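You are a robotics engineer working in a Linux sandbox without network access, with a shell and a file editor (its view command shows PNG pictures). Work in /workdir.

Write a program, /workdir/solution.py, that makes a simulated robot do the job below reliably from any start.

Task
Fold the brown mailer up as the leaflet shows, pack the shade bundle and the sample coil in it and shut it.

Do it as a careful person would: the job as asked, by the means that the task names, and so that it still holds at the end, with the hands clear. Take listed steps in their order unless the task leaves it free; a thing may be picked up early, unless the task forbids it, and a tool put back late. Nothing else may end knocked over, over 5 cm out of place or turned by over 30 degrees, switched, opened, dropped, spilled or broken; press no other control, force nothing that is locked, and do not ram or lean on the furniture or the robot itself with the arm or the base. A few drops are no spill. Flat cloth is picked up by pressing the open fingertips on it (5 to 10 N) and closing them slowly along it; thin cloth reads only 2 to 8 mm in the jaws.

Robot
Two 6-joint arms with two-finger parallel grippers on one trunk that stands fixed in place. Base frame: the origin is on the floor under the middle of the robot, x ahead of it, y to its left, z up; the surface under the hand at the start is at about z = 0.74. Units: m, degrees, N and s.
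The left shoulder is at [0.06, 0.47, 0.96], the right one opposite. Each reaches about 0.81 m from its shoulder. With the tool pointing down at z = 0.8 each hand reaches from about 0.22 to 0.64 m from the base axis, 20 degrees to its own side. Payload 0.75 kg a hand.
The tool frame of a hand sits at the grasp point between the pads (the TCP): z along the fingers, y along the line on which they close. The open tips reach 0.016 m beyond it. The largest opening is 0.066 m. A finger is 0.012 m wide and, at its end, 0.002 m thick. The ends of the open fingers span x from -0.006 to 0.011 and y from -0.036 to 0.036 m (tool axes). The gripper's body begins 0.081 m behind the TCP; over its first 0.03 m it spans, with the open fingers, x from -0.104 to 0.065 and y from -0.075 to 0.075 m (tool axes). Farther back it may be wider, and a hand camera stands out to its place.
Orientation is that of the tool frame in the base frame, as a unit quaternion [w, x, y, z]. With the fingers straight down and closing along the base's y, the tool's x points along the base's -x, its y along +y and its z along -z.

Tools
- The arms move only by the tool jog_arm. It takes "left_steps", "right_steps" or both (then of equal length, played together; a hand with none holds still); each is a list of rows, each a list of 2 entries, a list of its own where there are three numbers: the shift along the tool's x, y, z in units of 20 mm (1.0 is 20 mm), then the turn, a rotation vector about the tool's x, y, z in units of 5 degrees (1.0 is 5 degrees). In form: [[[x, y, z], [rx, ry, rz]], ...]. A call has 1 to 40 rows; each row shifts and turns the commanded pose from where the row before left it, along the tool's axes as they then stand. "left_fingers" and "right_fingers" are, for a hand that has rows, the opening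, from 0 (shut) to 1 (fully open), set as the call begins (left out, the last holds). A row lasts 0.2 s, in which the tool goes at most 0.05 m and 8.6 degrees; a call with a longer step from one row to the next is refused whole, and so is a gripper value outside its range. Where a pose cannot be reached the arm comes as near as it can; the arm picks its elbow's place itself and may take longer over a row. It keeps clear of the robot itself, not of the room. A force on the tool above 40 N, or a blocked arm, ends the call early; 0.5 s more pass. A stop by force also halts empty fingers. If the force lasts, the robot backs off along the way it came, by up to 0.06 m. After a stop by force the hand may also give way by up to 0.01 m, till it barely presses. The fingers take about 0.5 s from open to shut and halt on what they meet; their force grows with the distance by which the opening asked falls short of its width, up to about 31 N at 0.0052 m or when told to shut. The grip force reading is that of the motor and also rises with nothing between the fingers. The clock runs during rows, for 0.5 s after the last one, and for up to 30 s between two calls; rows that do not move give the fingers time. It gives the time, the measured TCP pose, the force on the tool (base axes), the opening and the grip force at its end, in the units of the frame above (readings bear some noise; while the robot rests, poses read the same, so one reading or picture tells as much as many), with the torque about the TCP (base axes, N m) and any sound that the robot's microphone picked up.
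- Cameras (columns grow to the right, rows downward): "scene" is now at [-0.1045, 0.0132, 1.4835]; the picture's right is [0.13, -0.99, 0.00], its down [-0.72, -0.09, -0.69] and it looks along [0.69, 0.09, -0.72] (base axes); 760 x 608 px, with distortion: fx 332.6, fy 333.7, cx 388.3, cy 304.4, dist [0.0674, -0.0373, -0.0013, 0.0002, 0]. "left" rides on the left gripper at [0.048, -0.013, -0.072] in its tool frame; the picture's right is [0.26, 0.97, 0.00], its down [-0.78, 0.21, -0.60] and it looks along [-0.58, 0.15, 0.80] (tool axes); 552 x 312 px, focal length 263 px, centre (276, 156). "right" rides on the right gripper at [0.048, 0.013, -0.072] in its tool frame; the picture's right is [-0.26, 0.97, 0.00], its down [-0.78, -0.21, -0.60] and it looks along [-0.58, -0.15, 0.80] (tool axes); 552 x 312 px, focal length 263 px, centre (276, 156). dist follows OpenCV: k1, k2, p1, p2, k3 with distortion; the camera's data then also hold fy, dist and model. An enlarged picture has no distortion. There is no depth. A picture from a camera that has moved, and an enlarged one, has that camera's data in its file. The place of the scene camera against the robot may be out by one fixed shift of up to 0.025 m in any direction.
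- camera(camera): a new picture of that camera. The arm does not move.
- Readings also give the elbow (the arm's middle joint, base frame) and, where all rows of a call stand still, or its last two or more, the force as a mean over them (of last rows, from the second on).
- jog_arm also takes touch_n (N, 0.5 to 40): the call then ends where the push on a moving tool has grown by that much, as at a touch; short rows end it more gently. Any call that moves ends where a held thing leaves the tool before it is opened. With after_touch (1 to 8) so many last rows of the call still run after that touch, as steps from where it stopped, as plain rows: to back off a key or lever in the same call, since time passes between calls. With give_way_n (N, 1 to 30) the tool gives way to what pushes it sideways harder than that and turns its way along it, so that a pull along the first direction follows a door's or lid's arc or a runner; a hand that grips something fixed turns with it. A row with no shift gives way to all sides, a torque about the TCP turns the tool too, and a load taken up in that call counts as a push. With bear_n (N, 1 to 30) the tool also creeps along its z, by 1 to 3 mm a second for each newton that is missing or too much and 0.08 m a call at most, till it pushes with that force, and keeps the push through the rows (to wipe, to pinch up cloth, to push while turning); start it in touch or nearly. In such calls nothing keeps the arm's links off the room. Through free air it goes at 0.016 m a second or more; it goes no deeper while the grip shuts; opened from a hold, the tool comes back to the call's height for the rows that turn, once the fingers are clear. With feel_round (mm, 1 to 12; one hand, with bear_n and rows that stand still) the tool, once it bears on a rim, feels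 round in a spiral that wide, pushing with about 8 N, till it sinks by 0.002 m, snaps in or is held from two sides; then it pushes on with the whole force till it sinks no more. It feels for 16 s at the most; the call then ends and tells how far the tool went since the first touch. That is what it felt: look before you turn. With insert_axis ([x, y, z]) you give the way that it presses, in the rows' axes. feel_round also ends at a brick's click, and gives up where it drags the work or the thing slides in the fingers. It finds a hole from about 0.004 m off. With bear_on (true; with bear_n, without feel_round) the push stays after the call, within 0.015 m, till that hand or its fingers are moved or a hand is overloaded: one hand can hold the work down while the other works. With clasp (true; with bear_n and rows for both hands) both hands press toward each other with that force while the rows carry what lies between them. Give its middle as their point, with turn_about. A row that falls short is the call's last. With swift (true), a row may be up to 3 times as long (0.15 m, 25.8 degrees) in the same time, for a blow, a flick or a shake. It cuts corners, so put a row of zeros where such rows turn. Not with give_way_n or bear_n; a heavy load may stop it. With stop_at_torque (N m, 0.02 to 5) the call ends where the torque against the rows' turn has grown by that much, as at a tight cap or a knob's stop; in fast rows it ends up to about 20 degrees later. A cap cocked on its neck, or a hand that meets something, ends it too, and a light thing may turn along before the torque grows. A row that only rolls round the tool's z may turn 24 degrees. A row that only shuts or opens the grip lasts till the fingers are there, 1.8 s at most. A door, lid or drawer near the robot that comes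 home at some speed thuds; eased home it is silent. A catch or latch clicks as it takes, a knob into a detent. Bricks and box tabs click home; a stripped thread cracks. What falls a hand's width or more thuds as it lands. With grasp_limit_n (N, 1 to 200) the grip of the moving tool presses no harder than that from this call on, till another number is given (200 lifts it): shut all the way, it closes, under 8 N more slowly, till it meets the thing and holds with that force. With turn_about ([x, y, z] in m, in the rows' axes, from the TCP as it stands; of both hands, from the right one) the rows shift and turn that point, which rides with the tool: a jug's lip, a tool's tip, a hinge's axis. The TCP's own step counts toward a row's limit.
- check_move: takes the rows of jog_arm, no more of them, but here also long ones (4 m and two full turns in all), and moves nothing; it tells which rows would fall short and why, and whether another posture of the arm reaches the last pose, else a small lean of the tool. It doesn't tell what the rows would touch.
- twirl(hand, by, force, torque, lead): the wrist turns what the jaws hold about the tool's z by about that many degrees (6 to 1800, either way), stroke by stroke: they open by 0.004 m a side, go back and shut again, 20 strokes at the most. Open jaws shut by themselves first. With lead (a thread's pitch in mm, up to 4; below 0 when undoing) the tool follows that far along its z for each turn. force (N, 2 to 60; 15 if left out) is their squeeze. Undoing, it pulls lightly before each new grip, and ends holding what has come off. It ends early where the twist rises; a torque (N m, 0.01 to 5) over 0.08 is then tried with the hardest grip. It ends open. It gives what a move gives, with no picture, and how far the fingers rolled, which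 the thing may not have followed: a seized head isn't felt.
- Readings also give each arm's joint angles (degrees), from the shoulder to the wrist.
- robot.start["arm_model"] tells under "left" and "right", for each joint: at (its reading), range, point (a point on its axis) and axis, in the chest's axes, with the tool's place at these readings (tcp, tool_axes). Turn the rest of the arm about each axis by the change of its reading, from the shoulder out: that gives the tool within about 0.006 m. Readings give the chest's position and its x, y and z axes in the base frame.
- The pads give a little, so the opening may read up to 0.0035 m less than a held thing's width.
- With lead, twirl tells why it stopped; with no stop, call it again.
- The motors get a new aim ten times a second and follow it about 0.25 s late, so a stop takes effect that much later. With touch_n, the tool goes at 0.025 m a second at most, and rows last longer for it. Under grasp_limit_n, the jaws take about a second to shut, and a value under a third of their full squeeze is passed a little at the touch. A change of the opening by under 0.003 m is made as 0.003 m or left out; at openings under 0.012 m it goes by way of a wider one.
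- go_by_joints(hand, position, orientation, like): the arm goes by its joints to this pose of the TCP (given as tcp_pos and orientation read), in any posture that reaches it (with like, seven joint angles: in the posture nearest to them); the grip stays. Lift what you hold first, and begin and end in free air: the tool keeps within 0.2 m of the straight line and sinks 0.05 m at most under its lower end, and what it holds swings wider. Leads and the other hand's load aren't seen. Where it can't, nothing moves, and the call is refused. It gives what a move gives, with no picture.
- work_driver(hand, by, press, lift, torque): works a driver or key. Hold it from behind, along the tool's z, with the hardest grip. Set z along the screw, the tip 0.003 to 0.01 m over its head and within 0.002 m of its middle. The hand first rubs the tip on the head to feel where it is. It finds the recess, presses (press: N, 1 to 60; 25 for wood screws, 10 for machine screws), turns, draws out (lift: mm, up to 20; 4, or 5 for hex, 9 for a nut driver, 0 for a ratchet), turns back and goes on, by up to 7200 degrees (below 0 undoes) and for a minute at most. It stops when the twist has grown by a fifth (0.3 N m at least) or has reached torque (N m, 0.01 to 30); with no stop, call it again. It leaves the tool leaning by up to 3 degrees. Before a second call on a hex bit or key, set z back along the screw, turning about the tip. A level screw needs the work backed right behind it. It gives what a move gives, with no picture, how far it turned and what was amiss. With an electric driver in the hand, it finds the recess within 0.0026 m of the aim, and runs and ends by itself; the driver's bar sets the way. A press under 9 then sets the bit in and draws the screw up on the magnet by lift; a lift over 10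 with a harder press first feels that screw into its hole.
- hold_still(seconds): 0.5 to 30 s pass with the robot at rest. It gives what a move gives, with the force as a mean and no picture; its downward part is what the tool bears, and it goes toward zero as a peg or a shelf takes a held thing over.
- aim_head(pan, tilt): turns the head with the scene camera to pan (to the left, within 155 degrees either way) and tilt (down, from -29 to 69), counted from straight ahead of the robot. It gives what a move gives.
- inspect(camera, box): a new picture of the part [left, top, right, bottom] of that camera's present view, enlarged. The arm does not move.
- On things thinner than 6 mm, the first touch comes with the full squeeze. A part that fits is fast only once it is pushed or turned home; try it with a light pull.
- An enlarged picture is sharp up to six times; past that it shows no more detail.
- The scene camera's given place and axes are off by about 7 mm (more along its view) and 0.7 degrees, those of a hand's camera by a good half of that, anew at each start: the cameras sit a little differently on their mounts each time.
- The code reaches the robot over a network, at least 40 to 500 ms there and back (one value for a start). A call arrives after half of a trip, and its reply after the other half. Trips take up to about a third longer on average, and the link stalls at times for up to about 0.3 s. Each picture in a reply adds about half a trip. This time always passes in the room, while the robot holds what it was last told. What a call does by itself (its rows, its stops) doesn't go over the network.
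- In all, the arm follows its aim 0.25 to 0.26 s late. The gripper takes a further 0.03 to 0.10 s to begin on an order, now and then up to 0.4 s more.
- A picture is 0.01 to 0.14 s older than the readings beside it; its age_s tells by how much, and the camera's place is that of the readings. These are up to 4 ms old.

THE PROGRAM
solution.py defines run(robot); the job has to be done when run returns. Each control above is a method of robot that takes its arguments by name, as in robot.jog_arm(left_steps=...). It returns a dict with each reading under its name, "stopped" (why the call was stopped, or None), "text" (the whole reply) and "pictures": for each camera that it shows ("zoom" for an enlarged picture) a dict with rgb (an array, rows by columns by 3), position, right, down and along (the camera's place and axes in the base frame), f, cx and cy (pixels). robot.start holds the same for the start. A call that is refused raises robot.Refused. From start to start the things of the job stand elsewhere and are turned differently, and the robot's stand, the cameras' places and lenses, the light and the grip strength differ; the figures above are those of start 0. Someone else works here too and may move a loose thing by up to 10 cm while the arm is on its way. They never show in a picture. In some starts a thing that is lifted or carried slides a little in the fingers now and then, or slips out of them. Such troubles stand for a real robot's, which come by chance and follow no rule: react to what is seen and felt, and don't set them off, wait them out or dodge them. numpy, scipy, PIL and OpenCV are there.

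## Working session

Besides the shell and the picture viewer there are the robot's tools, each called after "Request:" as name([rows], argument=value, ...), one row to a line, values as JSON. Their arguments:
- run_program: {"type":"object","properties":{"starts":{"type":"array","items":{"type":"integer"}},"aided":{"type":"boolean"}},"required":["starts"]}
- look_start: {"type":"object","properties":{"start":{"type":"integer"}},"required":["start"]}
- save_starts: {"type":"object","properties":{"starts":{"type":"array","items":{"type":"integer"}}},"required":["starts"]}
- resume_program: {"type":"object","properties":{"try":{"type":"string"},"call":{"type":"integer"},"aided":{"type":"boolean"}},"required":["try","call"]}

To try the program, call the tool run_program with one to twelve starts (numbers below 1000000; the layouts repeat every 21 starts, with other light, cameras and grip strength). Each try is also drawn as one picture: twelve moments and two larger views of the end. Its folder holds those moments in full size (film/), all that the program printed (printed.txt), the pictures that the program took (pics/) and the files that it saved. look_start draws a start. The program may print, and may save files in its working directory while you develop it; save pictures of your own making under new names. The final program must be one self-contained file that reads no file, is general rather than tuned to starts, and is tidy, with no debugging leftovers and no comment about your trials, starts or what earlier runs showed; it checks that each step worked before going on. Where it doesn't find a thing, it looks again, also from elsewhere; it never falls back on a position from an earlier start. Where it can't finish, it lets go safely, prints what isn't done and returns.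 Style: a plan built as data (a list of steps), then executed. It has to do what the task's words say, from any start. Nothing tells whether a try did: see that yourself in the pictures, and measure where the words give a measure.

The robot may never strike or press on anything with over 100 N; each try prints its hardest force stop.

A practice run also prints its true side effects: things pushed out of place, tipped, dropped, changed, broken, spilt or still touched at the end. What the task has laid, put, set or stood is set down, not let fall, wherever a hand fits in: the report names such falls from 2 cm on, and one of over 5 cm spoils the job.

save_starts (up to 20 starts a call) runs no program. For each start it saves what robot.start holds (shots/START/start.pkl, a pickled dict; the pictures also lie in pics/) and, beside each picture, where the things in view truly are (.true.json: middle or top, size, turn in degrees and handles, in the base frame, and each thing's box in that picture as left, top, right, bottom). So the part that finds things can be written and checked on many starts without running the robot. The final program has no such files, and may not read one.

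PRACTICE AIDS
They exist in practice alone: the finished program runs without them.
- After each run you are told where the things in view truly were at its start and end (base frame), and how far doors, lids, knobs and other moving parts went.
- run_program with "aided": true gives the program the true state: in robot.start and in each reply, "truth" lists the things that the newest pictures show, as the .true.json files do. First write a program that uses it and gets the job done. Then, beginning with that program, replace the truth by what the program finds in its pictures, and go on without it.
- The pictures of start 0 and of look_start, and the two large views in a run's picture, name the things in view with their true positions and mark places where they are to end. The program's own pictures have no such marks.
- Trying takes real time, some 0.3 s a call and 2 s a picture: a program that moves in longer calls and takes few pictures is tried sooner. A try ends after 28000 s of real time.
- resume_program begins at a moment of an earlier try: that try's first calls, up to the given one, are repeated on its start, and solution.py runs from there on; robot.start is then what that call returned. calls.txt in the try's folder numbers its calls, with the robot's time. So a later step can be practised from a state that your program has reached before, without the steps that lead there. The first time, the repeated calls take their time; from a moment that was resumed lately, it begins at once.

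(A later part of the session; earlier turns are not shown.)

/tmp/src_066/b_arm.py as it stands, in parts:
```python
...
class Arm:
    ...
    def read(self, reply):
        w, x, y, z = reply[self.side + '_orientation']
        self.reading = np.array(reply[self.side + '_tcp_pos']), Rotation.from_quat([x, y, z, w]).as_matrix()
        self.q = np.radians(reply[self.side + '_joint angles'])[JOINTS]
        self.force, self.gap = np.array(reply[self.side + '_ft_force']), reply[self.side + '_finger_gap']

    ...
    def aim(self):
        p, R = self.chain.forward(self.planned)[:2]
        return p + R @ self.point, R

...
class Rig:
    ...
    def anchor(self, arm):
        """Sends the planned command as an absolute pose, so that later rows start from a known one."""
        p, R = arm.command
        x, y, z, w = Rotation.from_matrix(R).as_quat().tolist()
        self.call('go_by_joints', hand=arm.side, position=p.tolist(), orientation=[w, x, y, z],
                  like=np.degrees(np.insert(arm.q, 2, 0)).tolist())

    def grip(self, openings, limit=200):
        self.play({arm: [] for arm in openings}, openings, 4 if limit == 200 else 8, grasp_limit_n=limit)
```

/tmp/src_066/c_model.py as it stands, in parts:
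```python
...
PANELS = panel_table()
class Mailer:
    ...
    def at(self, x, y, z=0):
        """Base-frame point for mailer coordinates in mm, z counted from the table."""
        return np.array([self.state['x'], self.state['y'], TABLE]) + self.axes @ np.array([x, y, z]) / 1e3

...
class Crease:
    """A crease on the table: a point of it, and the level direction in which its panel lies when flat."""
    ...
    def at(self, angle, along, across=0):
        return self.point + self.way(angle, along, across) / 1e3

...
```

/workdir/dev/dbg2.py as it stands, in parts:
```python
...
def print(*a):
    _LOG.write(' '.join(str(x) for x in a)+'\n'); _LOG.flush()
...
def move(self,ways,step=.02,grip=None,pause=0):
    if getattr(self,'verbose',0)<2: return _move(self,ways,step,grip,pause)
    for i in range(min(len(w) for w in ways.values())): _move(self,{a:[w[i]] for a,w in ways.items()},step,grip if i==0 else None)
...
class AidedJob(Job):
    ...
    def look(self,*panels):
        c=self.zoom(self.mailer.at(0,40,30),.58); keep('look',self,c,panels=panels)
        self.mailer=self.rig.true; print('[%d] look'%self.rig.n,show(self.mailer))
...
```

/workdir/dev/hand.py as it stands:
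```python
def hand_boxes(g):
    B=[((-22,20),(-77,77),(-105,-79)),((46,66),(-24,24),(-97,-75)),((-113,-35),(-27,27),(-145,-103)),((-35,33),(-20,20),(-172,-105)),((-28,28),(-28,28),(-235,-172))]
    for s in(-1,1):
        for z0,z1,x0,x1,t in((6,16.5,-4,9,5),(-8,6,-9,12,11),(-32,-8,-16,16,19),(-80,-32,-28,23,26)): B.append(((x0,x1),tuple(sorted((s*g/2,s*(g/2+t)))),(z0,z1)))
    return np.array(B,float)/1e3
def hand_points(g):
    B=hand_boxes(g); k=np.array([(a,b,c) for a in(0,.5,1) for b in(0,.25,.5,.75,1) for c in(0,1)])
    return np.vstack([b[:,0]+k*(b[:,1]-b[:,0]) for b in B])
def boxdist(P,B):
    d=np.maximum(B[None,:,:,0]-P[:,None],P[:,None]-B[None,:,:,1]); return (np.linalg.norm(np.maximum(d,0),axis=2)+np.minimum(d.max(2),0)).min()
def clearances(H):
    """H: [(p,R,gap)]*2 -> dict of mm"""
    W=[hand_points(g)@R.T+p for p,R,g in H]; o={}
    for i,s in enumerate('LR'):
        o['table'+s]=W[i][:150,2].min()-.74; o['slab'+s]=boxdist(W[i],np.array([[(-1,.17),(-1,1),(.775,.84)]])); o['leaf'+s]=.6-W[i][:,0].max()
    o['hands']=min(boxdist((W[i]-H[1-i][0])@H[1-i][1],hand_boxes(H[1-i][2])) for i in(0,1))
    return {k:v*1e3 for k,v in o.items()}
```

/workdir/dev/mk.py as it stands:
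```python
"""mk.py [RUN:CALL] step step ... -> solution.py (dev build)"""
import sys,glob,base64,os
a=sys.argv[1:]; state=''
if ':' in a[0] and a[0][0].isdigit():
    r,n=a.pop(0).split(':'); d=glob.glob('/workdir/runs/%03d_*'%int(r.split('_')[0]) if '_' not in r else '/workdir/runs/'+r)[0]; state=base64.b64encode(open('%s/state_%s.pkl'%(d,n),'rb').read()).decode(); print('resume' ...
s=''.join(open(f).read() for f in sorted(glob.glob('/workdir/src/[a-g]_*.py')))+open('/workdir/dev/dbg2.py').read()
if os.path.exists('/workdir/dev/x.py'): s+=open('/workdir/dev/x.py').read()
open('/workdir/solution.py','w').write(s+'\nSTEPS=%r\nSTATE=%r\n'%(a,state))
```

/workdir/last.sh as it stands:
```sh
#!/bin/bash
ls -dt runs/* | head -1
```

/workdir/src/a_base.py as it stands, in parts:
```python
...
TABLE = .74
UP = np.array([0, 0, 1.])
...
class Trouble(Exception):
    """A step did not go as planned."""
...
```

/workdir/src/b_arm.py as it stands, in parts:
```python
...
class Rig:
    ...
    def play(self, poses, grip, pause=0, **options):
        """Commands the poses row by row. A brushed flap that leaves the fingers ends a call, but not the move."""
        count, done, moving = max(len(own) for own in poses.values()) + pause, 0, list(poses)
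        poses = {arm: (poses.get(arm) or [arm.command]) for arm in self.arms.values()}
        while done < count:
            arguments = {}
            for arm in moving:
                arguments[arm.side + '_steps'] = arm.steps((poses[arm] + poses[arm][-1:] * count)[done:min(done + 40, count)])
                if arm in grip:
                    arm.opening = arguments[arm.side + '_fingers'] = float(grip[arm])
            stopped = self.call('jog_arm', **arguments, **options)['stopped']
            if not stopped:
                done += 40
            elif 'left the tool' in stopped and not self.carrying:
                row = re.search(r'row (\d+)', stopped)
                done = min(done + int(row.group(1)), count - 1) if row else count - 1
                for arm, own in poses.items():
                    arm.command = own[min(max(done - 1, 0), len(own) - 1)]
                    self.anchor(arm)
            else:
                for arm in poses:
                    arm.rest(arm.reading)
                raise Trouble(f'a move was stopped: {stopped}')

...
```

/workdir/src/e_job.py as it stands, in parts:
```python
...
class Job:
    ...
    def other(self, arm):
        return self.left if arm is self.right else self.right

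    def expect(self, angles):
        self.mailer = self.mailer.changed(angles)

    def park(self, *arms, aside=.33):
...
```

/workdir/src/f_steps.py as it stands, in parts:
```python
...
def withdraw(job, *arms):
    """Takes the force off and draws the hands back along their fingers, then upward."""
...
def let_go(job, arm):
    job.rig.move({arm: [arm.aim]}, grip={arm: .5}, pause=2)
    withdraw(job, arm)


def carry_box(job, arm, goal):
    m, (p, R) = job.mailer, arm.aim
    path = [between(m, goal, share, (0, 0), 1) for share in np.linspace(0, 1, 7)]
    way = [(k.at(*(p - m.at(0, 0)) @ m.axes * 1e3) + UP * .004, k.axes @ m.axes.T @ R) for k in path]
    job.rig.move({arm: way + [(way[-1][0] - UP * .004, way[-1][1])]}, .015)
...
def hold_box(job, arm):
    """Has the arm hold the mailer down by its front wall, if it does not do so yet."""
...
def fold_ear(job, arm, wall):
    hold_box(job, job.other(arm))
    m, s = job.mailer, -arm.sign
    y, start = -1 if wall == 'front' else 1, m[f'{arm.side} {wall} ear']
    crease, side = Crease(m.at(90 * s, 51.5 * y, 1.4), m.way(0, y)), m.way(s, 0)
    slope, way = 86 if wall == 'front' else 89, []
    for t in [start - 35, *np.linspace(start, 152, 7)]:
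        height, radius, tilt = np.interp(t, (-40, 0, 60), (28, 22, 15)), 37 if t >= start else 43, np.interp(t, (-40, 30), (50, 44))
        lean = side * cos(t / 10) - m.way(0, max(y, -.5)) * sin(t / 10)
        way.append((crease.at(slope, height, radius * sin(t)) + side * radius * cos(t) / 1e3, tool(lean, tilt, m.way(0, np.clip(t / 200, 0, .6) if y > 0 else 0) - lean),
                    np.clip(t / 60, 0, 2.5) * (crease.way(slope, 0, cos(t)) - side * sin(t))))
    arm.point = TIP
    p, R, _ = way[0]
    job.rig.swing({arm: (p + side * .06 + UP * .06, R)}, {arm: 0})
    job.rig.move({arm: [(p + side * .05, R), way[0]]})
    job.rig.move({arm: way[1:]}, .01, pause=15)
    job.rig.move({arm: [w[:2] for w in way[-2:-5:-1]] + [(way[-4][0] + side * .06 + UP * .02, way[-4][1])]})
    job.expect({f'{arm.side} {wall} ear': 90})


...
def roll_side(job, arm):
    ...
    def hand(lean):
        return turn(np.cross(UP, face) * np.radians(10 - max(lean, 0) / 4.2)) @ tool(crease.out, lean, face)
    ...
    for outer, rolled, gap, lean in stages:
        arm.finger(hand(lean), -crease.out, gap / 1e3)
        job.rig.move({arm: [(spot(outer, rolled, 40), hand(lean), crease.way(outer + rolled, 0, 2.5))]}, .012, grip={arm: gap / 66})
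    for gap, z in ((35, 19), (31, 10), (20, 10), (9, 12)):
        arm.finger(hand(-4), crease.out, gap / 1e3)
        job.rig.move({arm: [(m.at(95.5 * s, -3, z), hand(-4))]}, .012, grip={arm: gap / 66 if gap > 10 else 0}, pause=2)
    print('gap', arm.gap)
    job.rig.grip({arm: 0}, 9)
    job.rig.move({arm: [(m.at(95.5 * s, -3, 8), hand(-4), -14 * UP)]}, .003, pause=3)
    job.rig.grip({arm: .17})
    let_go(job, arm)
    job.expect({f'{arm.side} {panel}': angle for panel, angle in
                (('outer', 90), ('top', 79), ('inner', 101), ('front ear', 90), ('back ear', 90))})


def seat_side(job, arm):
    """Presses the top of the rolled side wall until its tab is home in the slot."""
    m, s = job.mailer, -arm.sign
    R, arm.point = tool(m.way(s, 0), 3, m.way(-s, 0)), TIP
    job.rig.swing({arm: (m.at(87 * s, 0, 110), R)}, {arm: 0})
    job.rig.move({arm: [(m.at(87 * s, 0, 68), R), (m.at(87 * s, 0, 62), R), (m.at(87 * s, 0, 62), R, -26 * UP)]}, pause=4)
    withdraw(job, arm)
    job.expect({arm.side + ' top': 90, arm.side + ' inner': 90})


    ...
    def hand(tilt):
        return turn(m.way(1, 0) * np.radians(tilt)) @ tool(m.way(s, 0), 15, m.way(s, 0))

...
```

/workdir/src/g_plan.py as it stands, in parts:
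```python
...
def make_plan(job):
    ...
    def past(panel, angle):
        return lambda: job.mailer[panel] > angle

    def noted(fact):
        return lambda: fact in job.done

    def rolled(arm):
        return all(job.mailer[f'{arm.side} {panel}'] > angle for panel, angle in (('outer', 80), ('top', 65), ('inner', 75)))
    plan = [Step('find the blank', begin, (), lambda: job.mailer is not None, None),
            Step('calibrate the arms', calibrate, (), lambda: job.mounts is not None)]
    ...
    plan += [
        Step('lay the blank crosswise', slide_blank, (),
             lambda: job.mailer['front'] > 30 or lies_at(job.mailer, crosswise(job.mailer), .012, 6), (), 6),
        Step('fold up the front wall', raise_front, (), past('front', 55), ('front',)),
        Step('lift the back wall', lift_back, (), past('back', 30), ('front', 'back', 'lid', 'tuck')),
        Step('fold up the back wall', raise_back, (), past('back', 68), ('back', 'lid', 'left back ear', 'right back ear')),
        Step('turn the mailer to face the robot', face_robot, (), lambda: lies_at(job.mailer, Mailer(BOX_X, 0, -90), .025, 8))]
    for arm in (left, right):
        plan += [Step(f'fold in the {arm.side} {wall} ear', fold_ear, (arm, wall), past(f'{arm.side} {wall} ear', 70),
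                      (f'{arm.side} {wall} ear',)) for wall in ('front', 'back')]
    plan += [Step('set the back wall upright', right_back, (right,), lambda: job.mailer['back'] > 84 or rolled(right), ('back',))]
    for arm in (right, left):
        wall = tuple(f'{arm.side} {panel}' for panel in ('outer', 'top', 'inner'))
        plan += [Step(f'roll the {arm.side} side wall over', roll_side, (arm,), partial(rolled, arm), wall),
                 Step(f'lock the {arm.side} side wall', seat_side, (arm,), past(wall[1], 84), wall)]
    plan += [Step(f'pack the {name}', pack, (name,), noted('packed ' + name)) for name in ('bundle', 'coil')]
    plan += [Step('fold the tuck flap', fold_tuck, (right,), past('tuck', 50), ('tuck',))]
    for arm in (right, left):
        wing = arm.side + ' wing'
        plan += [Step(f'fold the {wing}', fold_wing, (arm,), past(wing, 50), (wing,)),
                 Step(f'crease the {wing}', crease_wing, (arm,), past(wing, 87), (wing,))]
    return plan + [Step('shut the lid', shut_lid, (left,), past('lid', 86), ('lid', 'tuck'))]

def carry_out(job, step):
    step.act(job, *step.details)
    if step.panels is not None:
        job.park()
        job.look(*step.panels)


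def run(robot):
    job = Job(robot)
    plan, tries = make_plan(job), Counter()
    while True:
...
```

```bash
cd /workdir; python3 - <<'P'
s=open('src/f_steps.py').read()
s=s.replace("""    hold_box(job, job.other(arm))
    m, s = job.mailer, -arm.sign
    crease, face = Crease(m.at(93.3 * s""","""    hold_box(job, job.other(arm))
    m, s, job.rig.heard = job.mailer, -arm.sign, ''
    crease, face = Crease(m.at(93.3 * s""")
s=s.replace("""    job.rig.move({arm: [(m.at(95.5 * s, -3, 8), hand(-4), -14 * UP)]}, .003, pause=3)
    job.rig.grip({arm: .17})
    let_go(job, arm)
""","""    job.rig.move({arm: [(m.at(95.5 * s, -3, 9), hand(-4), -15 * UP)] * 4 + [(m.at(95.5 * s, -3, 9), hand(-4))]}, .003)
    job.rig.grip({arm: .17})
    let_go(job, arm)
    job.done.add(f'rolled {arm.side}')
""")
s=s.replace('''is home in the slot."""
    m, s''','''clicks home in the slot."""
    hold_box(job, job.other(arm))
    m, s''')
s=s.replace("""    withdraw(job, arm)
    job.expect({arm.side + ' top': 90, arm.side + ' inner': 90})
""","""    withdraw(job, arm)
    job.done.remove(f'rolled {arm.side}')
    if 'click' not in job.rig.heard:
        raise Trouble('the tab did not click')
    job.done.add(f'locked {arm.side}')
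    job.expect({arm.side + ' top': 88, arm.side + ' inner': 91})
""")
s+='''
def recover(job):
    """Opens whatever grips the mailer, draws both hands clear of it and looks at it afresh."""
    job.holder = None
    for arm in (job.left, job.right):
        if arm.aim[0][2] < TABLE + .22:
            job.rig.move({arm: [arm.aim]}, grip={arm: max(arm.opening, .3 if arm.gap > .002 else 0)}, pause=2)
            withdraw(job, arm)
        job.rig.anchor(arm)
    job.park()
    job.look(*PANELS)


'''
open('src/f_steps.py','w').write(s)
s=open('src/g_plan.py').read()
s=s.replace("""        return all(job.mailer[f'{arm.side} {panel}'] > angle for panel, angle in (('outer', 80), ('top', 65), ('inner', 75)))
""","""        return (job.done & {f'rolled {arm.side}', f'locked {arm.side}'} and job.mailer[arm.side + ' outer'] > 80
                and job.mailer[arm.side + ' top'] + job.mailer[arm.side + ' inner'] > 168)
""")
s=s.replace("past(f'{arm.side} {wall} ear', 70)","past(f'{arm.side} {wall} ear', 60)")
s=s.replace("past(wall[1], 84), wall)]","noted(f'locked {arm.side}'), wall)]")
s=s.replace("""    step.act(job, *step.details)
    if step.panels is not None:
        job.park()
        job.look(*step.panels)
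""","""    try:
        step.act(job, *step.details)
        if step.panels is not None:
            job.park()
            job.look(*step.panels)
    except Trouble as trouble:
        print(f'Could not {step.goal}: {trouble}')
        recover(job)
""")
open('src/g_plan.py','w').write(s)
P
cat > log.sh <<'E'
#!/bin/sh
# log.sh [dir...] prints logs, leaving out angles that did not change from the line before
[ $# -eq 0 ] && set -- $(/workdir/last.sh)
python3 - "$@" <<'P'
import sys,re
for d in sys.argv[1:]:
  print('####',d); prev={}
  for l in open(d+'/log.txt'):
    l=l.rstrip()
    if 'M(' in l:
        head,rest=l.split('M(',1); pose,rest=rest.split(')',1)
        cur=dict(re.findall(r'(\w+)=(-?\d+)',rest)); out=[]
        for k in {**prev,**cur}:
            v=int(cur.get(k,0))
            if k not in prev or abs(v-prev[k])>1 or 'look' in head and v!=prev[k]: out.append('%s=%d'%(k,v)); prev[k]=v
        l=head+'M('+pose+') '+' '.join(out)
    print(l[:220])
P
E
cat > dev/sum.py <<'E'
"""sum.py RUN : one-paragraph summary of each start of a run: repeated steps, troubles, last state"""
import sys,glob,re,collections
for d in sorted(glob.glob('/workdir/runs/%03d_*'%int(sys.argv[1])),key=lambda d:int(d.split('start')[1])):
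    L=open(d+'/log.txt').read().split('\n'); c=collections.Counter(re.sub(r'== \d+ ','',l) for l in L if l.startswith('== '))
    print('##',d[14:],'again:',{k:v for k,v in c.items() if v>1})
    last=''
    for l in L:
        if l.startswith('== '): last=l
        if re.search('Could not|Error|Not done|stopped in|thud|!!',l) and 'left the tool' not in l: print('   ',last,'|',l.strip()[:170])
    print('   ',last,'|',([l for l in L if 'M(' in l] or [''])[-1][:230])
E
python3 dev/mk.py plan; python3 dev/fake.py 1 2>&1 | tail -3
```

```text
== 205 lock the right side wall
Could not lock the right side wall: the tab did not click
    J5l=24@206
```

```bash
cd /workdir; grep -n "text" dev/fake.py
```

```text
9:    def __getattr__(self,n): return lambda **k:{'text':'','stopped':None,'pictures':{'scene':S['pictures']['scene']}}
```

Request:
run_program(starts=[0,5,6,8], aided=true)

```text
start 0: the program ran to its end; ended at 465 s after 176 calls; force stops 4, the hardest at 46 N; side effects: mailer front is still touched; mailer left dust is still touched; mailer left back ear is still touched; mailer left roll is still touched; mailer left inner is still touched; picture: runs/071_start0/film.png
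truly, at the start (base frame, m): brown mailer middle [0.385, -0.103, 0.741], turned -122.0 degrees; shade bundle middle [0.428, -0.404, 0.748], turned -104.0 degrees; brown mailer inside top [0.388, -0.105, 0.743], turned -122.0 degrees; sample coil middle [0.318, 0.335, 0.749], turned 111.0 degrees; brown mailer left front ear middle [0.377, 0.035, 0.741], turned to -0.0 degrees (shut 90.0, open 0.0); brown mailer left outer wall middle [0.45, 0.002, 0.741], turned to -0.0 degrees (shut 90.0, open 0.0); brown mailer left wall top middle [0.468, 0.029, 0.741], turned to -0.0 degrees (shut 90.0, open 0.0); brown mailer left inner wall middle [0.485, 0.056, 0.741], turned to -0.0 degrees (shut 90.0, open 0.0); brown mailer front wall middle [0.317, -0.06, 0.741], turned to 0.0 degrees (shut 90.0, open 0.0); brown mailer right wall top middle [0.302, -0.234, 0.741], turned to -0.0 degrees (shut 90.0, open 0.0); brown mailer right outer wall middle [0.319, -0.207, 0.741], turned to -0.0 degrees (shut 90.0, open 0.0); brown mailer right inner wall middle [0.285, -0.262, 0.741], turned to -0.0 degrees (shut 90.0, open 0.0); brown mailer right back ear middle [0.392, -0.24, 0.741], turned to 0.0 degrees (shut 90.0, open 0.0); brown mailer left back ear middle [0.512, -0.05, 0.741], turned to 0.0 degrees (shut 90.0, open 0.0); brown mailer right front ear middle [0.258, -0.155, 0.741], turned to -0.0 degrees (shut 90.0, open 0.0); brown mailer right lid wing middle [0.466, -0.276, 0.741], turned to 0.0 degrees (shut 90.0, open 0.0)
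truly, at the end (base frame, m): brown mailer middle [0.289, -0.316, 0.856], turned 8.0 degrees; brown mailer inside top [0.288, -0.312, 0.854], turned 8.0 degrees; sample coil middle [0.502, 0.333, 0.749], turned 112.0 degrees; brown mailer front wall middle [0.28, -0.356, 0.918], turned to 45.6 degrees (shut 90.0, open 0.0); brown mailer right front ear middle [0.389, -0.343, 0.942], turned to -2.7 degrees (shut 90.0, open 0.0); brown mailer right outer wall middle [0.408, -0.3, 0.882], turned to -0.9 degrees (shut 90.0, open 0.0); brown mailer right wall top middle [0.439, -0.296, 0.889], turned to 0.7 degrees (shut 90.0, open 0.0); brown mailer left front ear middle [0.183, -0.348, 0.896], turned to 70.6 degrees (shut 90.0, open 0.0); brown mailer right inner wall middle [0.47, -0.292, 0.897], turned to 0.9 degrees (shut 90.0, open 0.0); brown mailer back wall middle [0.288, -0.248, 0.819], turned to 36.3 degrees (shut 90.0, open 0.0); brown mailer right back ear middle [0.397, -0.235, 0.842], turned to -4.2 degrees (shut 90.0, open 0.0); brown mailer left outer wall middle [0.188, -0.346, 0.814], turned to -55.3 degrees (shut 90.0, open 0.0); brown mailer left wall top middle [0.177, -0.365, 0.79], turned to -5.8 degrees (shut 90.0, open 0.0); brown mailer left back ear middle [0.186, -0.264, 0.783], turned to -32.2 degrees (shut 90.0, open 0.0); brown mailer left inner wall middle [0.176, -0.386, 0.766], turned to -14.1 degrees (shut 90.0, open 0.0); brown mailer lid middle [0.283, -0.173, 0.795], turned to -18.3 degrees (shut 90.0, open 0.0)
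truly, parts that move: brown mailer left front ear turns from 90 (shut) to 0 (open) degrees: -0 at the start, -15.6 to 154.2 on the way, 70.6 at the end; brown mailer left outer wall turns from 90 (shut) to 0 (open) degrees: -0 at the start, -55.7 to 4.6 on the way, -55.3 at the end; brown mailer left wall top turns from 90 (shut) to 0 (open) degrees: -0 at the start, -6 to -0 on the way, -5.8 at the end; brown mailer left inner wall turns from 90 (shut) to 0 (open) degrees: -0 at the start, -14.6 to -0 on the way, -14.1 at the end; brown mailer front wall turns from 90 (shut) to 0 (open) degrees: 0 at the start, 0 to 142.1 on the way, 45.6 at the end; brown mailer right wall top turns from 90 (shut) to 0 (open) degrees: -0 at the start, -0 to 2 on the way, 0.7 at the end; brown mailer right outer wall turns from 90 (shut) to 0 (open) degrees: -0 at the start, -0.9 to 4.6 on the way, -0.9 at the end; brown mailer right inner wall turns from 90 (shut) to 0 (open) degrees: -0 at the start, -0 to 1.7 on the way, 0.9 at the end

start 5: the program ran to its end; ended at 1005 s after 420 calls; force stops 0; side effects: none; picture: runs/071_start5/film.png
truly, at the start (base frame, m): brown mailer middle [0.462, 0.013, 0.741], turned 83.0 degrees; shade bundle middle [0.423, -0.354, 0.748], turned -77.0 degrees; brown mailer inside top [0.458, 0.014, 0.743], turned 83.0 degrees; sample coil middle [0.374, 0.308, 0.749], turned -168.0 degrees; brown mailer left back ear middle [0.371, -0.089, 0.741], turned to 0.0 degrees (shut 90.0, open 0.0); brown mailer left lid wing middle [0.291, -0.071, 0.741], turned to 0.0 degrees (shut 90.0, open 0.0); brown mailer left outer wall middle [0.448, -0.109, 0.741], turned to -0.0 degrees (shut 90.0, open 0.0); brown mailer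 left wall top middle [0.445, -0.141, 0.741], turned to -0.0 degrees (shut 90.0, open 0.0); brown mailer left inner wall middle [0.441, -0.173, 0.741], turned to -0.0 degrees (shut 90.0, open 0.0); brown mailer right lid wing middle [0.315, 0.135, 0.741], turned to 0.0 degrees (shut 90.0, open 0.0); brown mailer back wall middle [0.382, 0.023, 0.741], turned to -0.0 degrees (shut 90.0, open 0.0); brown mailer lid middle [0.303, 0.032, 0.741], turned to -0.0 degrees (shut 90.0, open 0.0); brown mailer right back ear middle [0.396, 0.134, 0.741], turned to 0.0 degrees (shut 90.0, open 0.0); brown mailer tuck flap middle [0.228, 0.04, 0.741], turned to -0.0 degrees (shut 90.0, open 0.0); brown mailer left front ear middle [0.529, -0.107, 0.741], turned to -0.0 degrees (shut 90.0, open 0.0); brown mailer right outer wall middle [0.476, 0.136, 0.741], turned to -0.0 degrees (shut 90.0, open 0.0)
truly, at the end (base frame, m): brown mailer middle [0.355, 0.018, 0.741], turned -90.0 degrees; sample coil middle [0.378, -0.008, 0.769], turned -80.0 degrees; brown mailer left wall top middle [0.356, 0.108, 0.8], turned to 91.0 degrees (shut 90.0, open 0.0); brown mailer left outer wall middle [0.356, 0.111, 0.771], turned to 89.5 degrees (shut 90.0, open 0.0); brown mailer left front ear middle [0.326, 0.108, 0.77], turned to 89.4 degrees (shut 90.0, open 0.0); brown mailer left inner wall middle [0.356, 0.104, 0.772], turned to 88.3 degrees (shut 90.0, open 0.0); brown mailer left lid wing middle [0.357, 0.096, 0.777], turned to 99.0 degrees (shut 90.0, open 0.0); brown mailer right wall top middle [0.355, -0.073, 0.801], turned to 86.8 degrees (shut 90.0, open 0.0); brown mailer right outer wall middle [0.355, -0.076, 0.771], turned to 89.5 degrees (shut 90.0, open 0.0); brown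 mailer right front ear middle [0.325, -0.072, 0.77], turned to 89.4 degrees (shut 90.0, open 0.0); brown mailer right inner wall middle [0.355, -0.069, 0.772], turned to 92.5 degrees (shut 90.0, open 0.0); brown mailer right lid wing middle [0.356, -0.05, 0.782], turned to 132.4 degrees (shut 90.0, open 0.0); brown mailer lid middle [0.356, 0.018, 0.798], turned to 91.5 degrees (shut 90.0, open 0.0); brown mailer front wall middle [0.303, 0.018, 0.771], turned to 89.3 degrees (shut 90.0, open 0.0); brown mailer tuck flap middle [0.306, 0.018, 0.77], turned to 88.1 degrees (shut 90.0, open 0.0); brown mailer back wall middle [0.406, 0.017, 0.771], turned to 91.1 degrees (shut 90.0, open 0.0)
truly, parts that move: brown mailer left back ear turns from 90 (shut) to 0 (open) degrees: 0 at the start, -52.3 to 154.9 on the way, 89.5 at the end; brown mailer left lid wing turns from 90 (shut) to 0 (open) degrees: 0 at the start, -0.2 to 172 on the way, 99 at the end; brown mailer left outer wall turns from 90 (shut) to 0 (open) degrees: -0 at the start, -0 to 90.3 on the way, 89.5 at the end; brown mailer left wall top turns from 90 (shut) to 0 (open) degrees: -0 at the start, -0 to 98.4 on the way, 91 at the end; brown mailer left inner wall turns from 90 (shut) to 0 (open) degrees: -0 at the start, -0 to 112 on the way, 88.3 at the end; brown mailer right lid wing turns from 90 (shut) to 0 (open) degrees: 0 at the start, -18.5 to 172 on the way, 132.4 at the end; brown mailer back wall turns from 90 (shut) to 0 (open) degrees: -0 at the start, -0 to 153 on the way, 91.1 at the end; brown mailer lid turns from 90 (shut) to 0 (open) degrees: -0 at the start, -67.4 to 91.5 on the way, 91.5 at the end

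start 6: the program ran to its end; ended at 804 s after 335 calls; force stops 0; side effects: mailer front is still touched; picture: runs/071_start6/film.png
truly, at the start (base frame, m): brown mailer middle [0.385, 0.01, 0.741], turned -161.0 degrees; shade bundle middle [0.477, -0.371, 0.748], turned -12.0 degrees; brown mailer inside top [0.386, 0.006, 0.743], turned -161.0 degrees; sample coil middle [0.44, 0.273, 0.749], turned -125.0 degrees; brown mailer front wall middle [0.359, 0.086, 0.741], turned to 0.0 degrees (shut 90.0, open 0.0); brown mailer right front ear middle [0.253, 0.049, 0.741], turned to -0.0 degrees (shut 90.0, open 0.0); brown mailer left front ear middle [0.466, 0.121, 0.741], turned to -0.0 degrees (shut 90.0, open 0.0); brown mailer right back ear middle [0.303, -0.102, 0.741], turned to 0.0 degrees (shut 90.0, open 0.0); brown mailer right lid wing middle [0.338, -0.176, 0.741], turned to 0.0 degrees (shut 90.0, open 0.0); brown mailer right outer wall middle [0.268, -0.03, 0.741], turned to -0.0 degrees (shut 90.0, open 0.0); brown mailer back wall middle [0.41, -0.067, 0.741], turned to -0.0 degrees (shut 90.0, open 0.0); brown mailer left outer wall middle [0.501, 0.049, 0.741], turned to -0.0 degrees (shut 90.0, open 0.0); brown mailer lid middle [0.436, -0.143, 0.741], turned to -0.0 degrees (shut 90.0, open 0.0); brown mailer right wall top middle [0.237, -0.04, 0.741], turned to -0.0 degrees (shut 90.0, open 0.0); brown mailer left wall top middle [0.532, 0.059, 0.741], turned to -0.0 degrees (shut 90.0, open 0.0); brown mailer right inner wall middle [0.207, -0.05, 0.741], turned to -0.0 degrees (shut 90.0, open 0.0)
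truly, at the end (base frame, m): brown mailer middle [0.341, 0.012, 0.742], turned -89.0 degrees; shade bundle middle [0.343, 0.007, 0.752], turned -90.0 degrees; brown mailer inside top [0.345, 0.012, 0.744], turned -89.0 degrees; sample coil middle [0.34, 0.016, 0.77], turned -33.0 degrees; brown mailer front wall middle [0.289, 0.011, 0.771], turned to 90.0 degrees (shut 90.0, open 0.0); brown mailer left inner wall middle [0.339, 0.098, 0.772], turned to 85.2 degrees (shut 90.0, open 0.0); brown mailer left wall top middle [0.338, 0.102, 0.801], turned to 94.1 degrees (shut 90.0, open 0.0); brown mailer left outer wall middle [0.339, 0.105, 0.772], turned to 89.5 degrees (shut 90.0, open 0.0); brown mailer back wall middle [0.392, 0.013, 0.772], turned to 90.1 degrees (shut 90.0, open 0.0); brown mailer right front ear middle [0.314, -0.079, 0.77], turned to 89.4 degrees (shut 90.0, open 0.0); brown mailer right inner wall middle [0.343, -0.075, 0.773], turned to 89.6 degrees (shut 90.0, open 0.0); brown mailer left lid wing middle [0.42, 0.117, 0.842], turned to 0.1 degrees (shut 90.0, open 0.0); brown mailer lid middle [0.422, 0.013, 0.842], turned to -37.6 degrees (shut 90.0, open 0.0); brown mailer right wall top middle [0.342, -0.079, 0.801], turned to 89.7 degrees (shut 90.0, open 0.0); brown mailer right outer wall middle [0.343, -0.082, 0.772], turned to 89.5 degrees (shut 90.0, open 0.0); brown mailer right lid wing middle [0.408, -0.078, 0.854], turned to 65.5 degrees (shut 90.0, open 0.0)
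truly, parts that move: brown mailer front wall turns from 90 (shut) to 0 (open) degrees: 0 at the start, 0 to 140.5 on the way, 90 at the end; brown mailer right front ear turns from 90 (shut) to 0 (open) degrees: -0 at the start, -11.9 to 170.2 on the way, 89.4 at the end; brown mailer left front ear turns from 90 (shut) to 0 (open) degrees: -0 at the start, -11.9 to 154.4 on the way, 89.4 at the end; brown mailer right back ear turns from 90 (shut) to 0 (open) degrees: 0 at the start, -68.9 to 158.1 on the way, 89.4 at the end; brown mailer right lid wing turns from 90 (shut) to 0 (open) degrees: 0 at the start, -14.6 to 124 on the way, 65.5 at the end; brown mailer right outer wall turns from 90 (shut) to 0 (open) degrees: -0 at the start, -0 to 90.4 on the way, 89.5 at the end; brown mailer back wall turns from 90 (shut) to 0 (open) degrees: -0 at the start, -0 to 158.1 on the way, 90.1 at the end; brown mailer left outer wall turns from 90 (shut) to 0 (open) degrees: -0 at the start, -0 to 90.3 on the way, 89.5 at the end

start 8: the program ran to its end; ended at 583 s after 243 calls; force stops 0; side effects: mailer front is still touched; picture: runs/071_start8/film.png
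truly, at the start (base frame, m): brown mailer middle [0.364, -0.09, 0.741], turned -120.0 degrees; shade bundle middle [0.342, -0.406, 0.748], turned 142.0 degrees; brown mailer inside top [0.368, -0.092, 0.743], turned -120.0 degrees; sample coil middle [0.317, 0.314, 0.749], turned -49.0 degrees; brown mailer left front ear middle [0.351, 0.047, 0.741], turned to -0.0 degrees (shut 90.0, open 0.0); brown mailer front wall middle [0.294, -0.05, 0.741], turned to 0.0 degrees (shut 90.0, open 0.0); brown mailer right back ear middle [0.377, -0.227, 0.741], turned to 0.0 degrees (shut 90.0, open 0.0); brown mailer right inner wall middle [0.271, -0.253, 0.741], turned to -0.0 degrees (shut 90.0, open 0.0); brown mailer right wall top middle [0.287, -0.225, 0.741], turned to -0.0 degrees (shut 90.0, open 0.0); brown mailer right lid wing middle [0.452, -0.26, 0.741], turned to 0.0 degrees (shut 90.0, open 0.0); brown mailer right outer wall middle [0.303, -0.196, 0.741], turned to -0.0 degrees (shut 90.0, open 0.0); brown mailer left outer wall middle [0.426, 0.017, 0.741], turned to -0.0 degrees (shut 90.0, open 0.0); brown mailer left wall top middle [0.442, 0.045, 0.741], turned to -0.0 degrees (shut 90.0, open 0.0); brown mailer left inner wall middle [0.458, 0.073, 0.741], turned to -0.0 degrees (shut 90.0, open 0.0); brown mailer right front ear middle [0.239, -0.148, 0.741], turned to -0.0 degrees (shut 90.0, open 0.0); brown mailer back wall middle [0.435, -0.13, 0.741], turned to -0.0 degrees (shut 90.0, open 0.0)
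truly, at the end (base frame, m): brown mailer middle [0.348, 0.008, 0.741], turned -90.0 degrees; shade bundle middle [0.529, -0.405, 0.748], turned 143.0 degrees; brown mailer inside top [0.352, 0.008, 0.743], turned -90.0 degrees; sample coil middle [0.502, 0.311, 0.749], turned -51.0 degrees; brown mailer front wall middle [0.296, 0.008, 0.771], turned to 89.4 degrees (shut 90.0, open 0.0); brown mailer left back ear middle [0.379, 0.099, 0.771], turned to 87.0 degrees (shut 90.0, open 0.0); brown mailer left outer wall middle [0.347, 0.131, 0.742], turned to 0.7 degrees (shut 90.0, open 0.0); brown mailer left wall top middle [0.347, 0.164, 0.742], turned to -0.0 degrees (shut 90.0, open 0.0); brown mailer back wall middle [0.401, 0.008, 0.771], turned to 85.9 degrees (shut 90.0, open 0.0); brown mailer left inner wall middle [0.347, 0.196, 0.743], turned to -0.0 degrees (shut 90.0, open 0.0); brown mailer right front ear middle [0.318, -0.082, 0.77], turned to 88.9 degrees (shut 90.0, open 0.0); brown mailer left lid wing middle [0.435, 0.111, 0.839], turned to 0.2 degrees (shut 90.0, open 0.0); brown mailer lid middle [0.435, 0.008, 0.839], turned to -36.0 degrees (shut 90.0, open 0.0); brown mailer right inner wall middle [0.347, -0.092, 0.801], turned to 66.1 degrees (shut 90.0, open 0.0); brown mailer right outer wall middle [0.348, -0.104, 0.765], turned to 51.9 degrees (shut 90.0, open 0.0); brown mailer right wall top middle [0.347, -0.121, 0.791], turned to 50.0 degrees (shut 90.0, open 0.0)
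truly, parts that move: brown mailer left front ear turns from 90 (shut) to 0 (open) degrees: -0 at the start, -12.1 to 154.2 on the way, 70 at the end; brown mailer front wall turns from 90 (shut) to 0 (open) degrees: 0 at the start, 0 to 140.6 on the way, 89.4 at the end; brown mailer right back ear turns from 90 (shut) to 0 (open) degrees: 0 at the start, -56.8 to 158.7 on the way, 87.6 at the end; brown mailer right inner wall turns from 90 (shut) to 0 (open) degrees: -0 at the start, -0 to 111 on the way, 66.1 at the end; brown mailer right wall top turns from 90 (shut) to 0 (open) degrees: -0 at the start, -0 to 94.5 on the way, 50 at the end; brown mailer right lid wing turns from 90 (shut) to 0 (open) degrees: 0 at the start, -1.8 to 1.3 on the way, 1.2 at the end; brown mailer right outer wall turns from 90 (shut) to 0 (open) degrees: -0 at the start, -0.3 to 90.4 on the way, 51.9 at the end; brown mailer left outer wall turns from 90 (shut) to 0 (open) degrees: -0 at the start, -0 to 0.9 on the way, 0.7 at the end
```

```bash
cd /workdir; python3 dev/sum.py 71
```

```text
## 071_start0 again: {'lay the blank crosswise': 3, 'fold up the front wall': 2, 'fold up the back wall': 3}
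    == 79 fold up the front wall | [87] stopped in row 7 (right hand): the force on the tool passed its limit at 40 N (the readings are from after the stop); the commanded pose is now the measured one
    == 79 fold up the front wall | Could not fold up the front wall: a move was stopped: stopped in row 7 (right hand): the force on the tool passed its limit at 40 N (the readings are from after the stop)
    == 123 fold up the back wall | [128] stopped in row 20 (right hand): the force on the tool passed its limit at 40 N (the readings are from after the stop); the commanded pose is now the measured one
    == 123 fold up the back wall | Could not fold up the back wall: a move was stopped: stopped in row 20 (right hand): the force on the tool passed its limit at 40 N (the readings are from after the stop)
    == 157 fold up the back wall | [159] stopped in row 8 (left hand): the force on the tool passed its limit at 40 N (the readings are from after the stop) (hand on the other arm); the commanded pose is n
    == 157 fold up the back wall | Could not fold up the back wall: a move was stopped: stopped in row 8 (left hand): the force on the tool passed its limit at 40 N (the readings are from after the stop) (
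    == 167 fold up the back wall | [170] stopped in row 8 (right hand): the force on the tool passed its limit at 46 N (the readings are from after the stop); the commanded pose is now the measured one
    == 167 fold up the back wall | Could not fold up the back wall: a move was stopped: stopped in row 8 (right hand): the force on the tool passed its limit at 46 N (the readings are from after the stop);
    == 167 fold up the back wall | [176] stopped in row 4 (right hand): the arm was blocked; the commanded pose is now the measured one
    == 167 fold up the back wall | <run_path>.Trouble: a move was stopped: stopped in row 4 (right hand): the arm was blocked; the commanded pose is now the measured one
    == 167 fold up the back wall | [167] look M(369,-326,-89.7 t42) F=56 B=66 Lid=-22 T=-1 Lfe=70 Lbe=-7 Rfe=-3 Rbe=-6
## 071_start5 again: {'lay the blank crosswise': 4, 'turn the mailer to face the robot': 3, 'fold the right wing': 2, 'shut the lid': 2}
    == 310 fold the right wing | Could not fold the right wing: the right arm cannot follow its path
    == 321 turn the mailer to face the robot | [322] heard: thud
    == 402 shut the lid | [420] look M(355,18,-90.3) F=89 B=91 Lid=92 T=88 Lfe=89 Lbe=90 Lo=90 Lt=91 Li=88 Lw=99 Rfe=89 Rbe=90 Ro=90 Rt=87 Ri=92 Rw=132
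## 071_start6 again: {'lay the blank crosswise': 2, 'lift the back wall': 2, 'turn the mailer to face the robot': 3}
    == 326 turn the mailer to face the robot | [335] look M(341,12,-89.0 t1) F=90 B=90 Lid=-38 T=61 Lfe=89 Lbe=89 Lo=90 Lt=94 Li=85 Rfe=89 Rbe=89 Ro=90 Rt=90 Ri=90 Rw=66
## 071_start8 again: {'lay the blank crosswise': 4, 'set the back wall upright': 2, 'roll the right side wall over': 3}
    == 226 roll the right side wall over | [243] look M(348,8,-90.0) F=89 B=86 Lid=-36 T=1 Lfe=70 Lbe=87 Rfe=89 Rbe=88 Ro=90 Rt=70 Ri=66 Rw=1
```

```bash
cd /workdir; sed -i "s/{'text':'','stopped'/{'text':'click','stopped'/" dev/fake.py; ./log.sh runs/071_start0 | cut -c1-150 | head -44; ./log.sh runs/071_start8 | cut -c1-150 | tail -14
```

```text
#### runs/071_start0
== 0 find the blank
== 6 calibrate the arms
cal 926 [0.7 2.1] [array([ 1.5,  0.9, -1.5, -3.5,  0.2,  0.4]), array([-0.5, -1.1,  1.6,  3.7, -3.2, -1.1])]
[45] look M(385,-103,-122.0) 
== 45 move the bundle out of the way
  find bundle (0.428, -0.404, -104.0, 0.748, 0)
  near bundle (0.428, -0.404, -104.0, 0.748, 0)
gap 0.0384
== 56 move the coil out of the way
  find coil (0.318, 0.335, 111.0, 0.749, 0)
  near coil (0.318, 0.335, 111.0, 0.749, 0)
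gap 0.052
== 67 lay the blank crosswise
[71] look M(343,25,-160.0) 
== 71 lay the blank crosswise
[75] look M(349,42,-172.0) 
== 75 lay the blank crosswise
[79] look M(354,45,-176.3) 
== 79 fold up the front wall
False
  [87] stopped in row 7 (right hand): the force on the tool passed its limit at 40 N (the readings are from after the stop); the commanded pose is now
Could not fold up the front wall: a move was stopped: stopped in row 7 (right hand): the force on the tool passed its limit at 40 N (the readings are 
[95] look M(359,39,-177.8) F=24
== 95 fold up the front wall
False
[109] look M(359,41,-178.2) F=85 Lfe=-3 Rfe=-3
== 109 lift the back wall
True
[123] look M(357,41,-178.5) F=70 B=41 T=2
== 123 fold up the back wall
  [128] stopped in row 20 (right hand): the force on the tool passed its limit at 40 N (the readings are from after the stop); the commanded pose is n
Could not fold up the back wall: a move was stopped: stopped in row 20 (right hand): the force on the tool passed its limit at 40 N (the readings are 
[136] look M(358,96,178.8) F=69 B=73 T=-1 Lid=-22 Lbe=-7 Rbe=-7
== 136 turn the mailer to face the robot
[145] look M(365,6,-90.6) F=85 B=68
== 145 fold in the left front ear
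[151] look M(361,6,-91.2) F=89
[157] look M(359,6,-90.3) F=88 Lfe=88
== 157 fold up the back wall
  [159] stopped in row 8 (left hand): the force on the tool passed its limit at 40 N (the readings are from after the stop) (hand on the other arm); t
Could not fold up the back wall: a move was stopped: stopped in row 8 (left hand): the force on the tool passed its limit at 40 N (the readings are fr
[167] look M(369,-326,-89.7 t42) F=56 Lfe=70 B=66 Rbe=-6
== 167 fold up the back wall
== 171 set the back wall upright
[176] look M(352,10,-88.2) F=90 B=78 Rw=-1
== 176 set the back wall upright
[181] look M(351,10,-88.2) Rfe=72 B=89 Rw=1
== 181 roll the right side wall over
  [198] stopped in row 3 (right hand): the held thing left the tool; the commanded pose is now the measured one
gap 0.0087
[209] look M(352,10,-89.0) F=89 Rfe=89 B=85 Rbe=88 Ro=52 Rt=52 Ri=64
== 209 roll the right side wall over
gap 0.0087
[226] look M(349,9,-90.0) Rbe=87 Rt=51 Ri=66
== 226 roll the right side wall over
gap 0.0087
[243] look M(348,8,-90.0) B=86 Rbe=88 Ro=90 Rt=70
```

```bash
cd /workdir; ./log.sh runs/071_start5 | cut -c1-150 | tail -62; ./log.sh runs/071_start6 | cut -c1-150 | tail -32
```

```text
[159] look M(353,-1,-88.2) F=89
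[165] look M(350,-2,-89.7) Rfe=88
== 165 fold in the right back ear
[171] look M(348,-2,-89.7) Rfe=70 B=78 Lid=-36 Rbe=89
== 171 set the back wall upright
[176] look M(348,0,-88.2) F=90 B=87 Rw=1
== 176 roll the right side wall over
  [193] stopped in row 3 (right hand): the held thing left the tool; the commanded pose is now the measured one
gap 0.0087
[204] look M(352,1,-87.9) F=89 Rfe=90 B=84 Ro=90 Rt=77 Ri=102
== 204 lock the right side wall
  [206] heard: click
[209] look M(351,0,-88.0) Rfe=89 B=88 Rt=89 Ri=91
== 209 roll the left side wall over
[213] look M(351,0,-87.8) T=0
[219] look M(350,1,-87.6) 
  [236] stopped in row 3 (left hand): the held thing left the tool; the commanded pose is now the measured one
gap 0.0085
  [242] heard: click
[247] look M(344,-1,-88.0) F=90 Lfe=90 B=89 Lbe=89 Rt=88 Lo=90 Lt=80 Li=100
== 247 lock the left side wall
[252] look M(344,-1,-88.0) Lfe=89 Lt=89 Li=90
== 252 pack the bundle
[256] look M(344,-2,-87.6) Rt=89 Ri=90
  find bundle (0.527, -0.352, -77.0, 0.748, 0)
  near bundle (0.527, -0.352, -77.0, 0.748, 0)
gap 0.0388
[271] look M(341,-3,-87.6) 
== 271 pack the coil
  find coil (0.502, 0.307, -169.0, 0.749, 0)
  near coil (0.502, 0.307, -169.0, 0.749, 0)
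gap 0.0522
[286] look M(341,-3,-87.6) 
== 286 fold the tuck flap
[292] look M(341,-4,-87.0) Ri=91
[301] look M(339,-3,-87.0) F=89 B=90 T=59 Lid=-31 Rw=-7
== 301 turn the mailer to face the robot
[310] look M(344,3,-87.0) F=90 Lid=-32
== 310 fold the right wing
Could not fold the right wing: the right arm cannot follow its path
[321] look M(379,314,-92.0 t31) F=87 Lid=-34 Rt=88 Lt=92 Li=87
== 321 turn the mailer to face the robot
  [322] heard: thud
[330] look M(365,20,-90.3) F=90 Rt=87 Ri=92
== 330 fold the right wing
[336] look M(364,19,-90.0 t1) 
[345] look M(362,21,-89.0) F=89 B=89 Lid=-35 Rw=65
== 345 crease the right wing
0.0073
[353] look M(360,21,-90.0) B=90 Lid=-38 Rw=99 Li=88
== 353 fold the left wing
[357] look M(361,23,-90.6) Li=87
[363] look M(360,23,-91.0) F=90
[372] look M(357,21,-91.0) Ri=93 Lw=64
== 372 crease the left wing
0.0087
[380] look M(356,21,-91.0) Rt=86 Li=88 Lw=99
== 380 shut the lid
[384] look M(356,21,-90.3) Rt=87 Ri=92
[402] look M(355,18,-90.3) F=89 B=91 T=94 Lid=85 Lbe=90 Rbe=90 Rw=121 Lt=91
== 402 shut the lid
[420] look M(355,18,-90.3) T=88 Lid=92 Rw=132
  [213] heard: click
[216] look M(349,10,-88.0) F=88 B=88 Lbe=86 Rt=90 Ri=89
== 216 roll the left side wall over
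[220] look M(349,10,-87.9) 
[226] look M(348,10,-87.9 t1) F=90
  [243] stopped in row 3 (left hand): the held thing left the tool; the commanded pose is now the measured one
  [244] stopped (left hand): the held thing left the tool; the commanded pose is now the measured one
gap 0.0086
  [249] heard: click
[254] look M(345,7,-89.0) F=89 Lfe=89 B=89 Lbe=89 Lo=90 Lt=80 Li=100
== 254 lock the left side wall
[259] look M(345,7,-89.0) Lt=95 Li=84
== 259 pack the bundle
[263] look M(345,6,-89.1) 
  find bundle (0.532, -0.367, -13.0, 0.748, 0)
  near bundle (0.532, -0.367, -13.0, 0.748, 0)
gap 0.0381
[278] look M(346,6,-89.1) 
== 278 pack the coil
  find coil (0.501, 0.281, -125.0, 0.749, 0)
  near coil (0.501, 0.281, -125.0, 0.749, 0)
gap 0.0523
[293] look M(342,6,-89.4) Lid=-39
== 293 fold the tuck flap
[299] look M(338,4,-90.0) Li=85
[308] look M(335,5,-90.0) T=61 B=90 Lid=-36 Rw=-1
== 308 turn the mailer to face the robot
[317] look M(343,11,-89.0 t1) F=90 Lt=94
== 317 fold the right wing
[326] look M(338,10,-89.0 t1) Lid=-38 Rw=66 Ri=90
== 326 turn the mailer to face the robot
[335] look M(341,12,-89.0 t1) 
```

```bash
cd /workdir; python3 dev/mk.py 071_start0:79 'raise_front!!'
```

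```text
resume runs/071_start0 79
```

Request:
resume_program(try="runs/071_start0", call=79, aided=true)

```text
start 0: the program ran to its end; ended at 256 s after 37 calls; force stops 0; side effects: none; picture: runs/072_start0/film.png
truly, at the start (base frame, m): brown mailer middle [0.385, -0.103, 0.741], turned -122.0 degrees; shade bundle middle [0.428, -0.404, 0.748], turned -104.0 degrees; brown mailer inside top [0.388, -0.105, 0.743], turned -122.0 degrees; sample coil middle [0.318, 0.335, 0.749], turned 111.0 degrees; brown mailer left front ear middle [0.377, 0.035, 0.741], turned to -0.0 degrees (shut 90.0, open 0.0); brown mailer left outer wall middle [0.45, 0.002, 0.741], turned to -0.0 degrees (shut 90.0, open 0.0); brown mailer left wall top middle [0.468, 0.029, 0.741], turned to -0.0 degrees (shut 90.0, open 0.0); brown mailer left inner wall middle [0.485, 0.056, 0.741], turned to -0.0 degrees (shut 90.0, open 0.0); brown mailer front wall middle [0.317, -0.06, 0.741], turned to 0.0 degrees (shut 90.0, open 0.0); brown mailer right wall top middle [0.302, -0.234, 0.741], turned to -0.0 degrees (shut 90.0, open 0.0); brown mailer right outer wall middle [0.319, -0.207, 0.741], turned to -0.0 degrees (shut 90.0, open 0.0); brown mailer right inner wall middle [0.285, -0.262, 0.741], turned to -0.0 degrees (shut 90.0, open 0.0); brown mailer right back ear middle [0.392, -0.24, 0.741], turned to 0.0 degrees (shut 90.0, open 0.0); brown mailer left back ear middle [0.512, -0.05, 0.741], turned to 0.0 degrees (shut 90.0, open 0.0); brown mailer right front ear middle [0.258, -0.155, 0.741], turned to -0.0 degrees (shut 90.0, open 0.0); brown mailer right lid wing middle [0.466, -0.276, 0.741], turned to 0.0 degrees (shut 90.0, open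 0.0)
truly, at the end (base frame, m): brown mailer middle [0.355, 0.046, 0.742], turned -177.0 degrees; shade bundle middle [0.525, -0.4, 0.748], turned -104.0 degrees; brown mailer inside top [0.355, 0.042, 0.743], turned -177.0 degrees; sample coil middle [0.502, 0.333, 0.749], turned 112.0 degrees; brown mailer front wall middle [0.352, 0.1, 0.771], turned to 84.3 degrees (shut 90.0, open 0.0); brown mailer right front ear middle [0.239, 0.095, 0.769], turned to -1.0 degrees (shut 90.0, open 0.0); brown mailer back wall middle [0.359, -0.035, 0.742], turned to 0.0 degrees (shut 90.0, open 0.0); brown mailer right back ear middle [0.246, -0.039, 0.742], turned to 0.1 degrees (shut 90.0, open 0.0); brown mailer lid middle [0.363, -0.114, 0.742], turned to -0.0 degrees (shut 90.0, open 0.0); brown mailer left front ear middle [0.464, 0.106, 0.769], turned to -1.0 degrees (shut 90.0, open 0.0); brown mailer right lid wing middle [0.259, -0.12, 0.742], turned to 0.1 degrees (shut 90.0, open 0.0); brown mailer right outer wall middle [0.232, 0.039, 0.742], turned to 0.0 degrees (shut 90.0, open 0.0); brown mailer left back ear middle [0.471, -0.028, 0.742], turned to 0.1 degrees (shut 90.0, open 0.0); brown mailer right wall top middle [0.199, 0.038, 0.742], turned to 0.0 degrees (shut 90.0, open 0.0); brown mailer left lid wing middle [0.466, -0.109, 0.742], turned to 0.1 degrees (shut 90.0, open 0.0); brown mailer tuck flap middle [0.367, -0.19, 0.742], turned to 0.3 degrees (shut 90.0, open 0.0)
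truly, parts that move: brown mailer left front ear turns from 90 (shut) to 0 (open) degrees: -0 at the start, -13.8 to -0 on the way, -1 at the end; brown mailer left outer wall turns from 90 (shut) to 0 (open) degrees: -0 at the start, -0 to -0 on the way, 0 at the end; brown mailer left wall top turns from 90 (shut) to 0 (open) degrees: -0 at the start, -0 to -0 on the way, 0 at the end; brown mailer left inner wall turns from 90 (shut) to 0 (open) degrees: -0 at the start, -0 to -0 on the way, 0 at the end; brown mailer front wall turns from 90 (shut) to 0 (open) degrees: 0 at the start, 0 to 141.5 on the way, 84.3 at the end; brown mailer right wall top turns from 90 (shut) to 0 (open) degrees: -0 at the start, -0 to -0 on the way, 0 at the end; brown mailer right outer wall turns from 90 (shut) to 0 (open) degrees: -0 at the start, -0 to -0 on the way, 0 at the end; brown mailer right inner wall turns from 90 (shut) to 0 (open) degrees: -0 at the start, -0 to -0 on the way, 0 at the end
```

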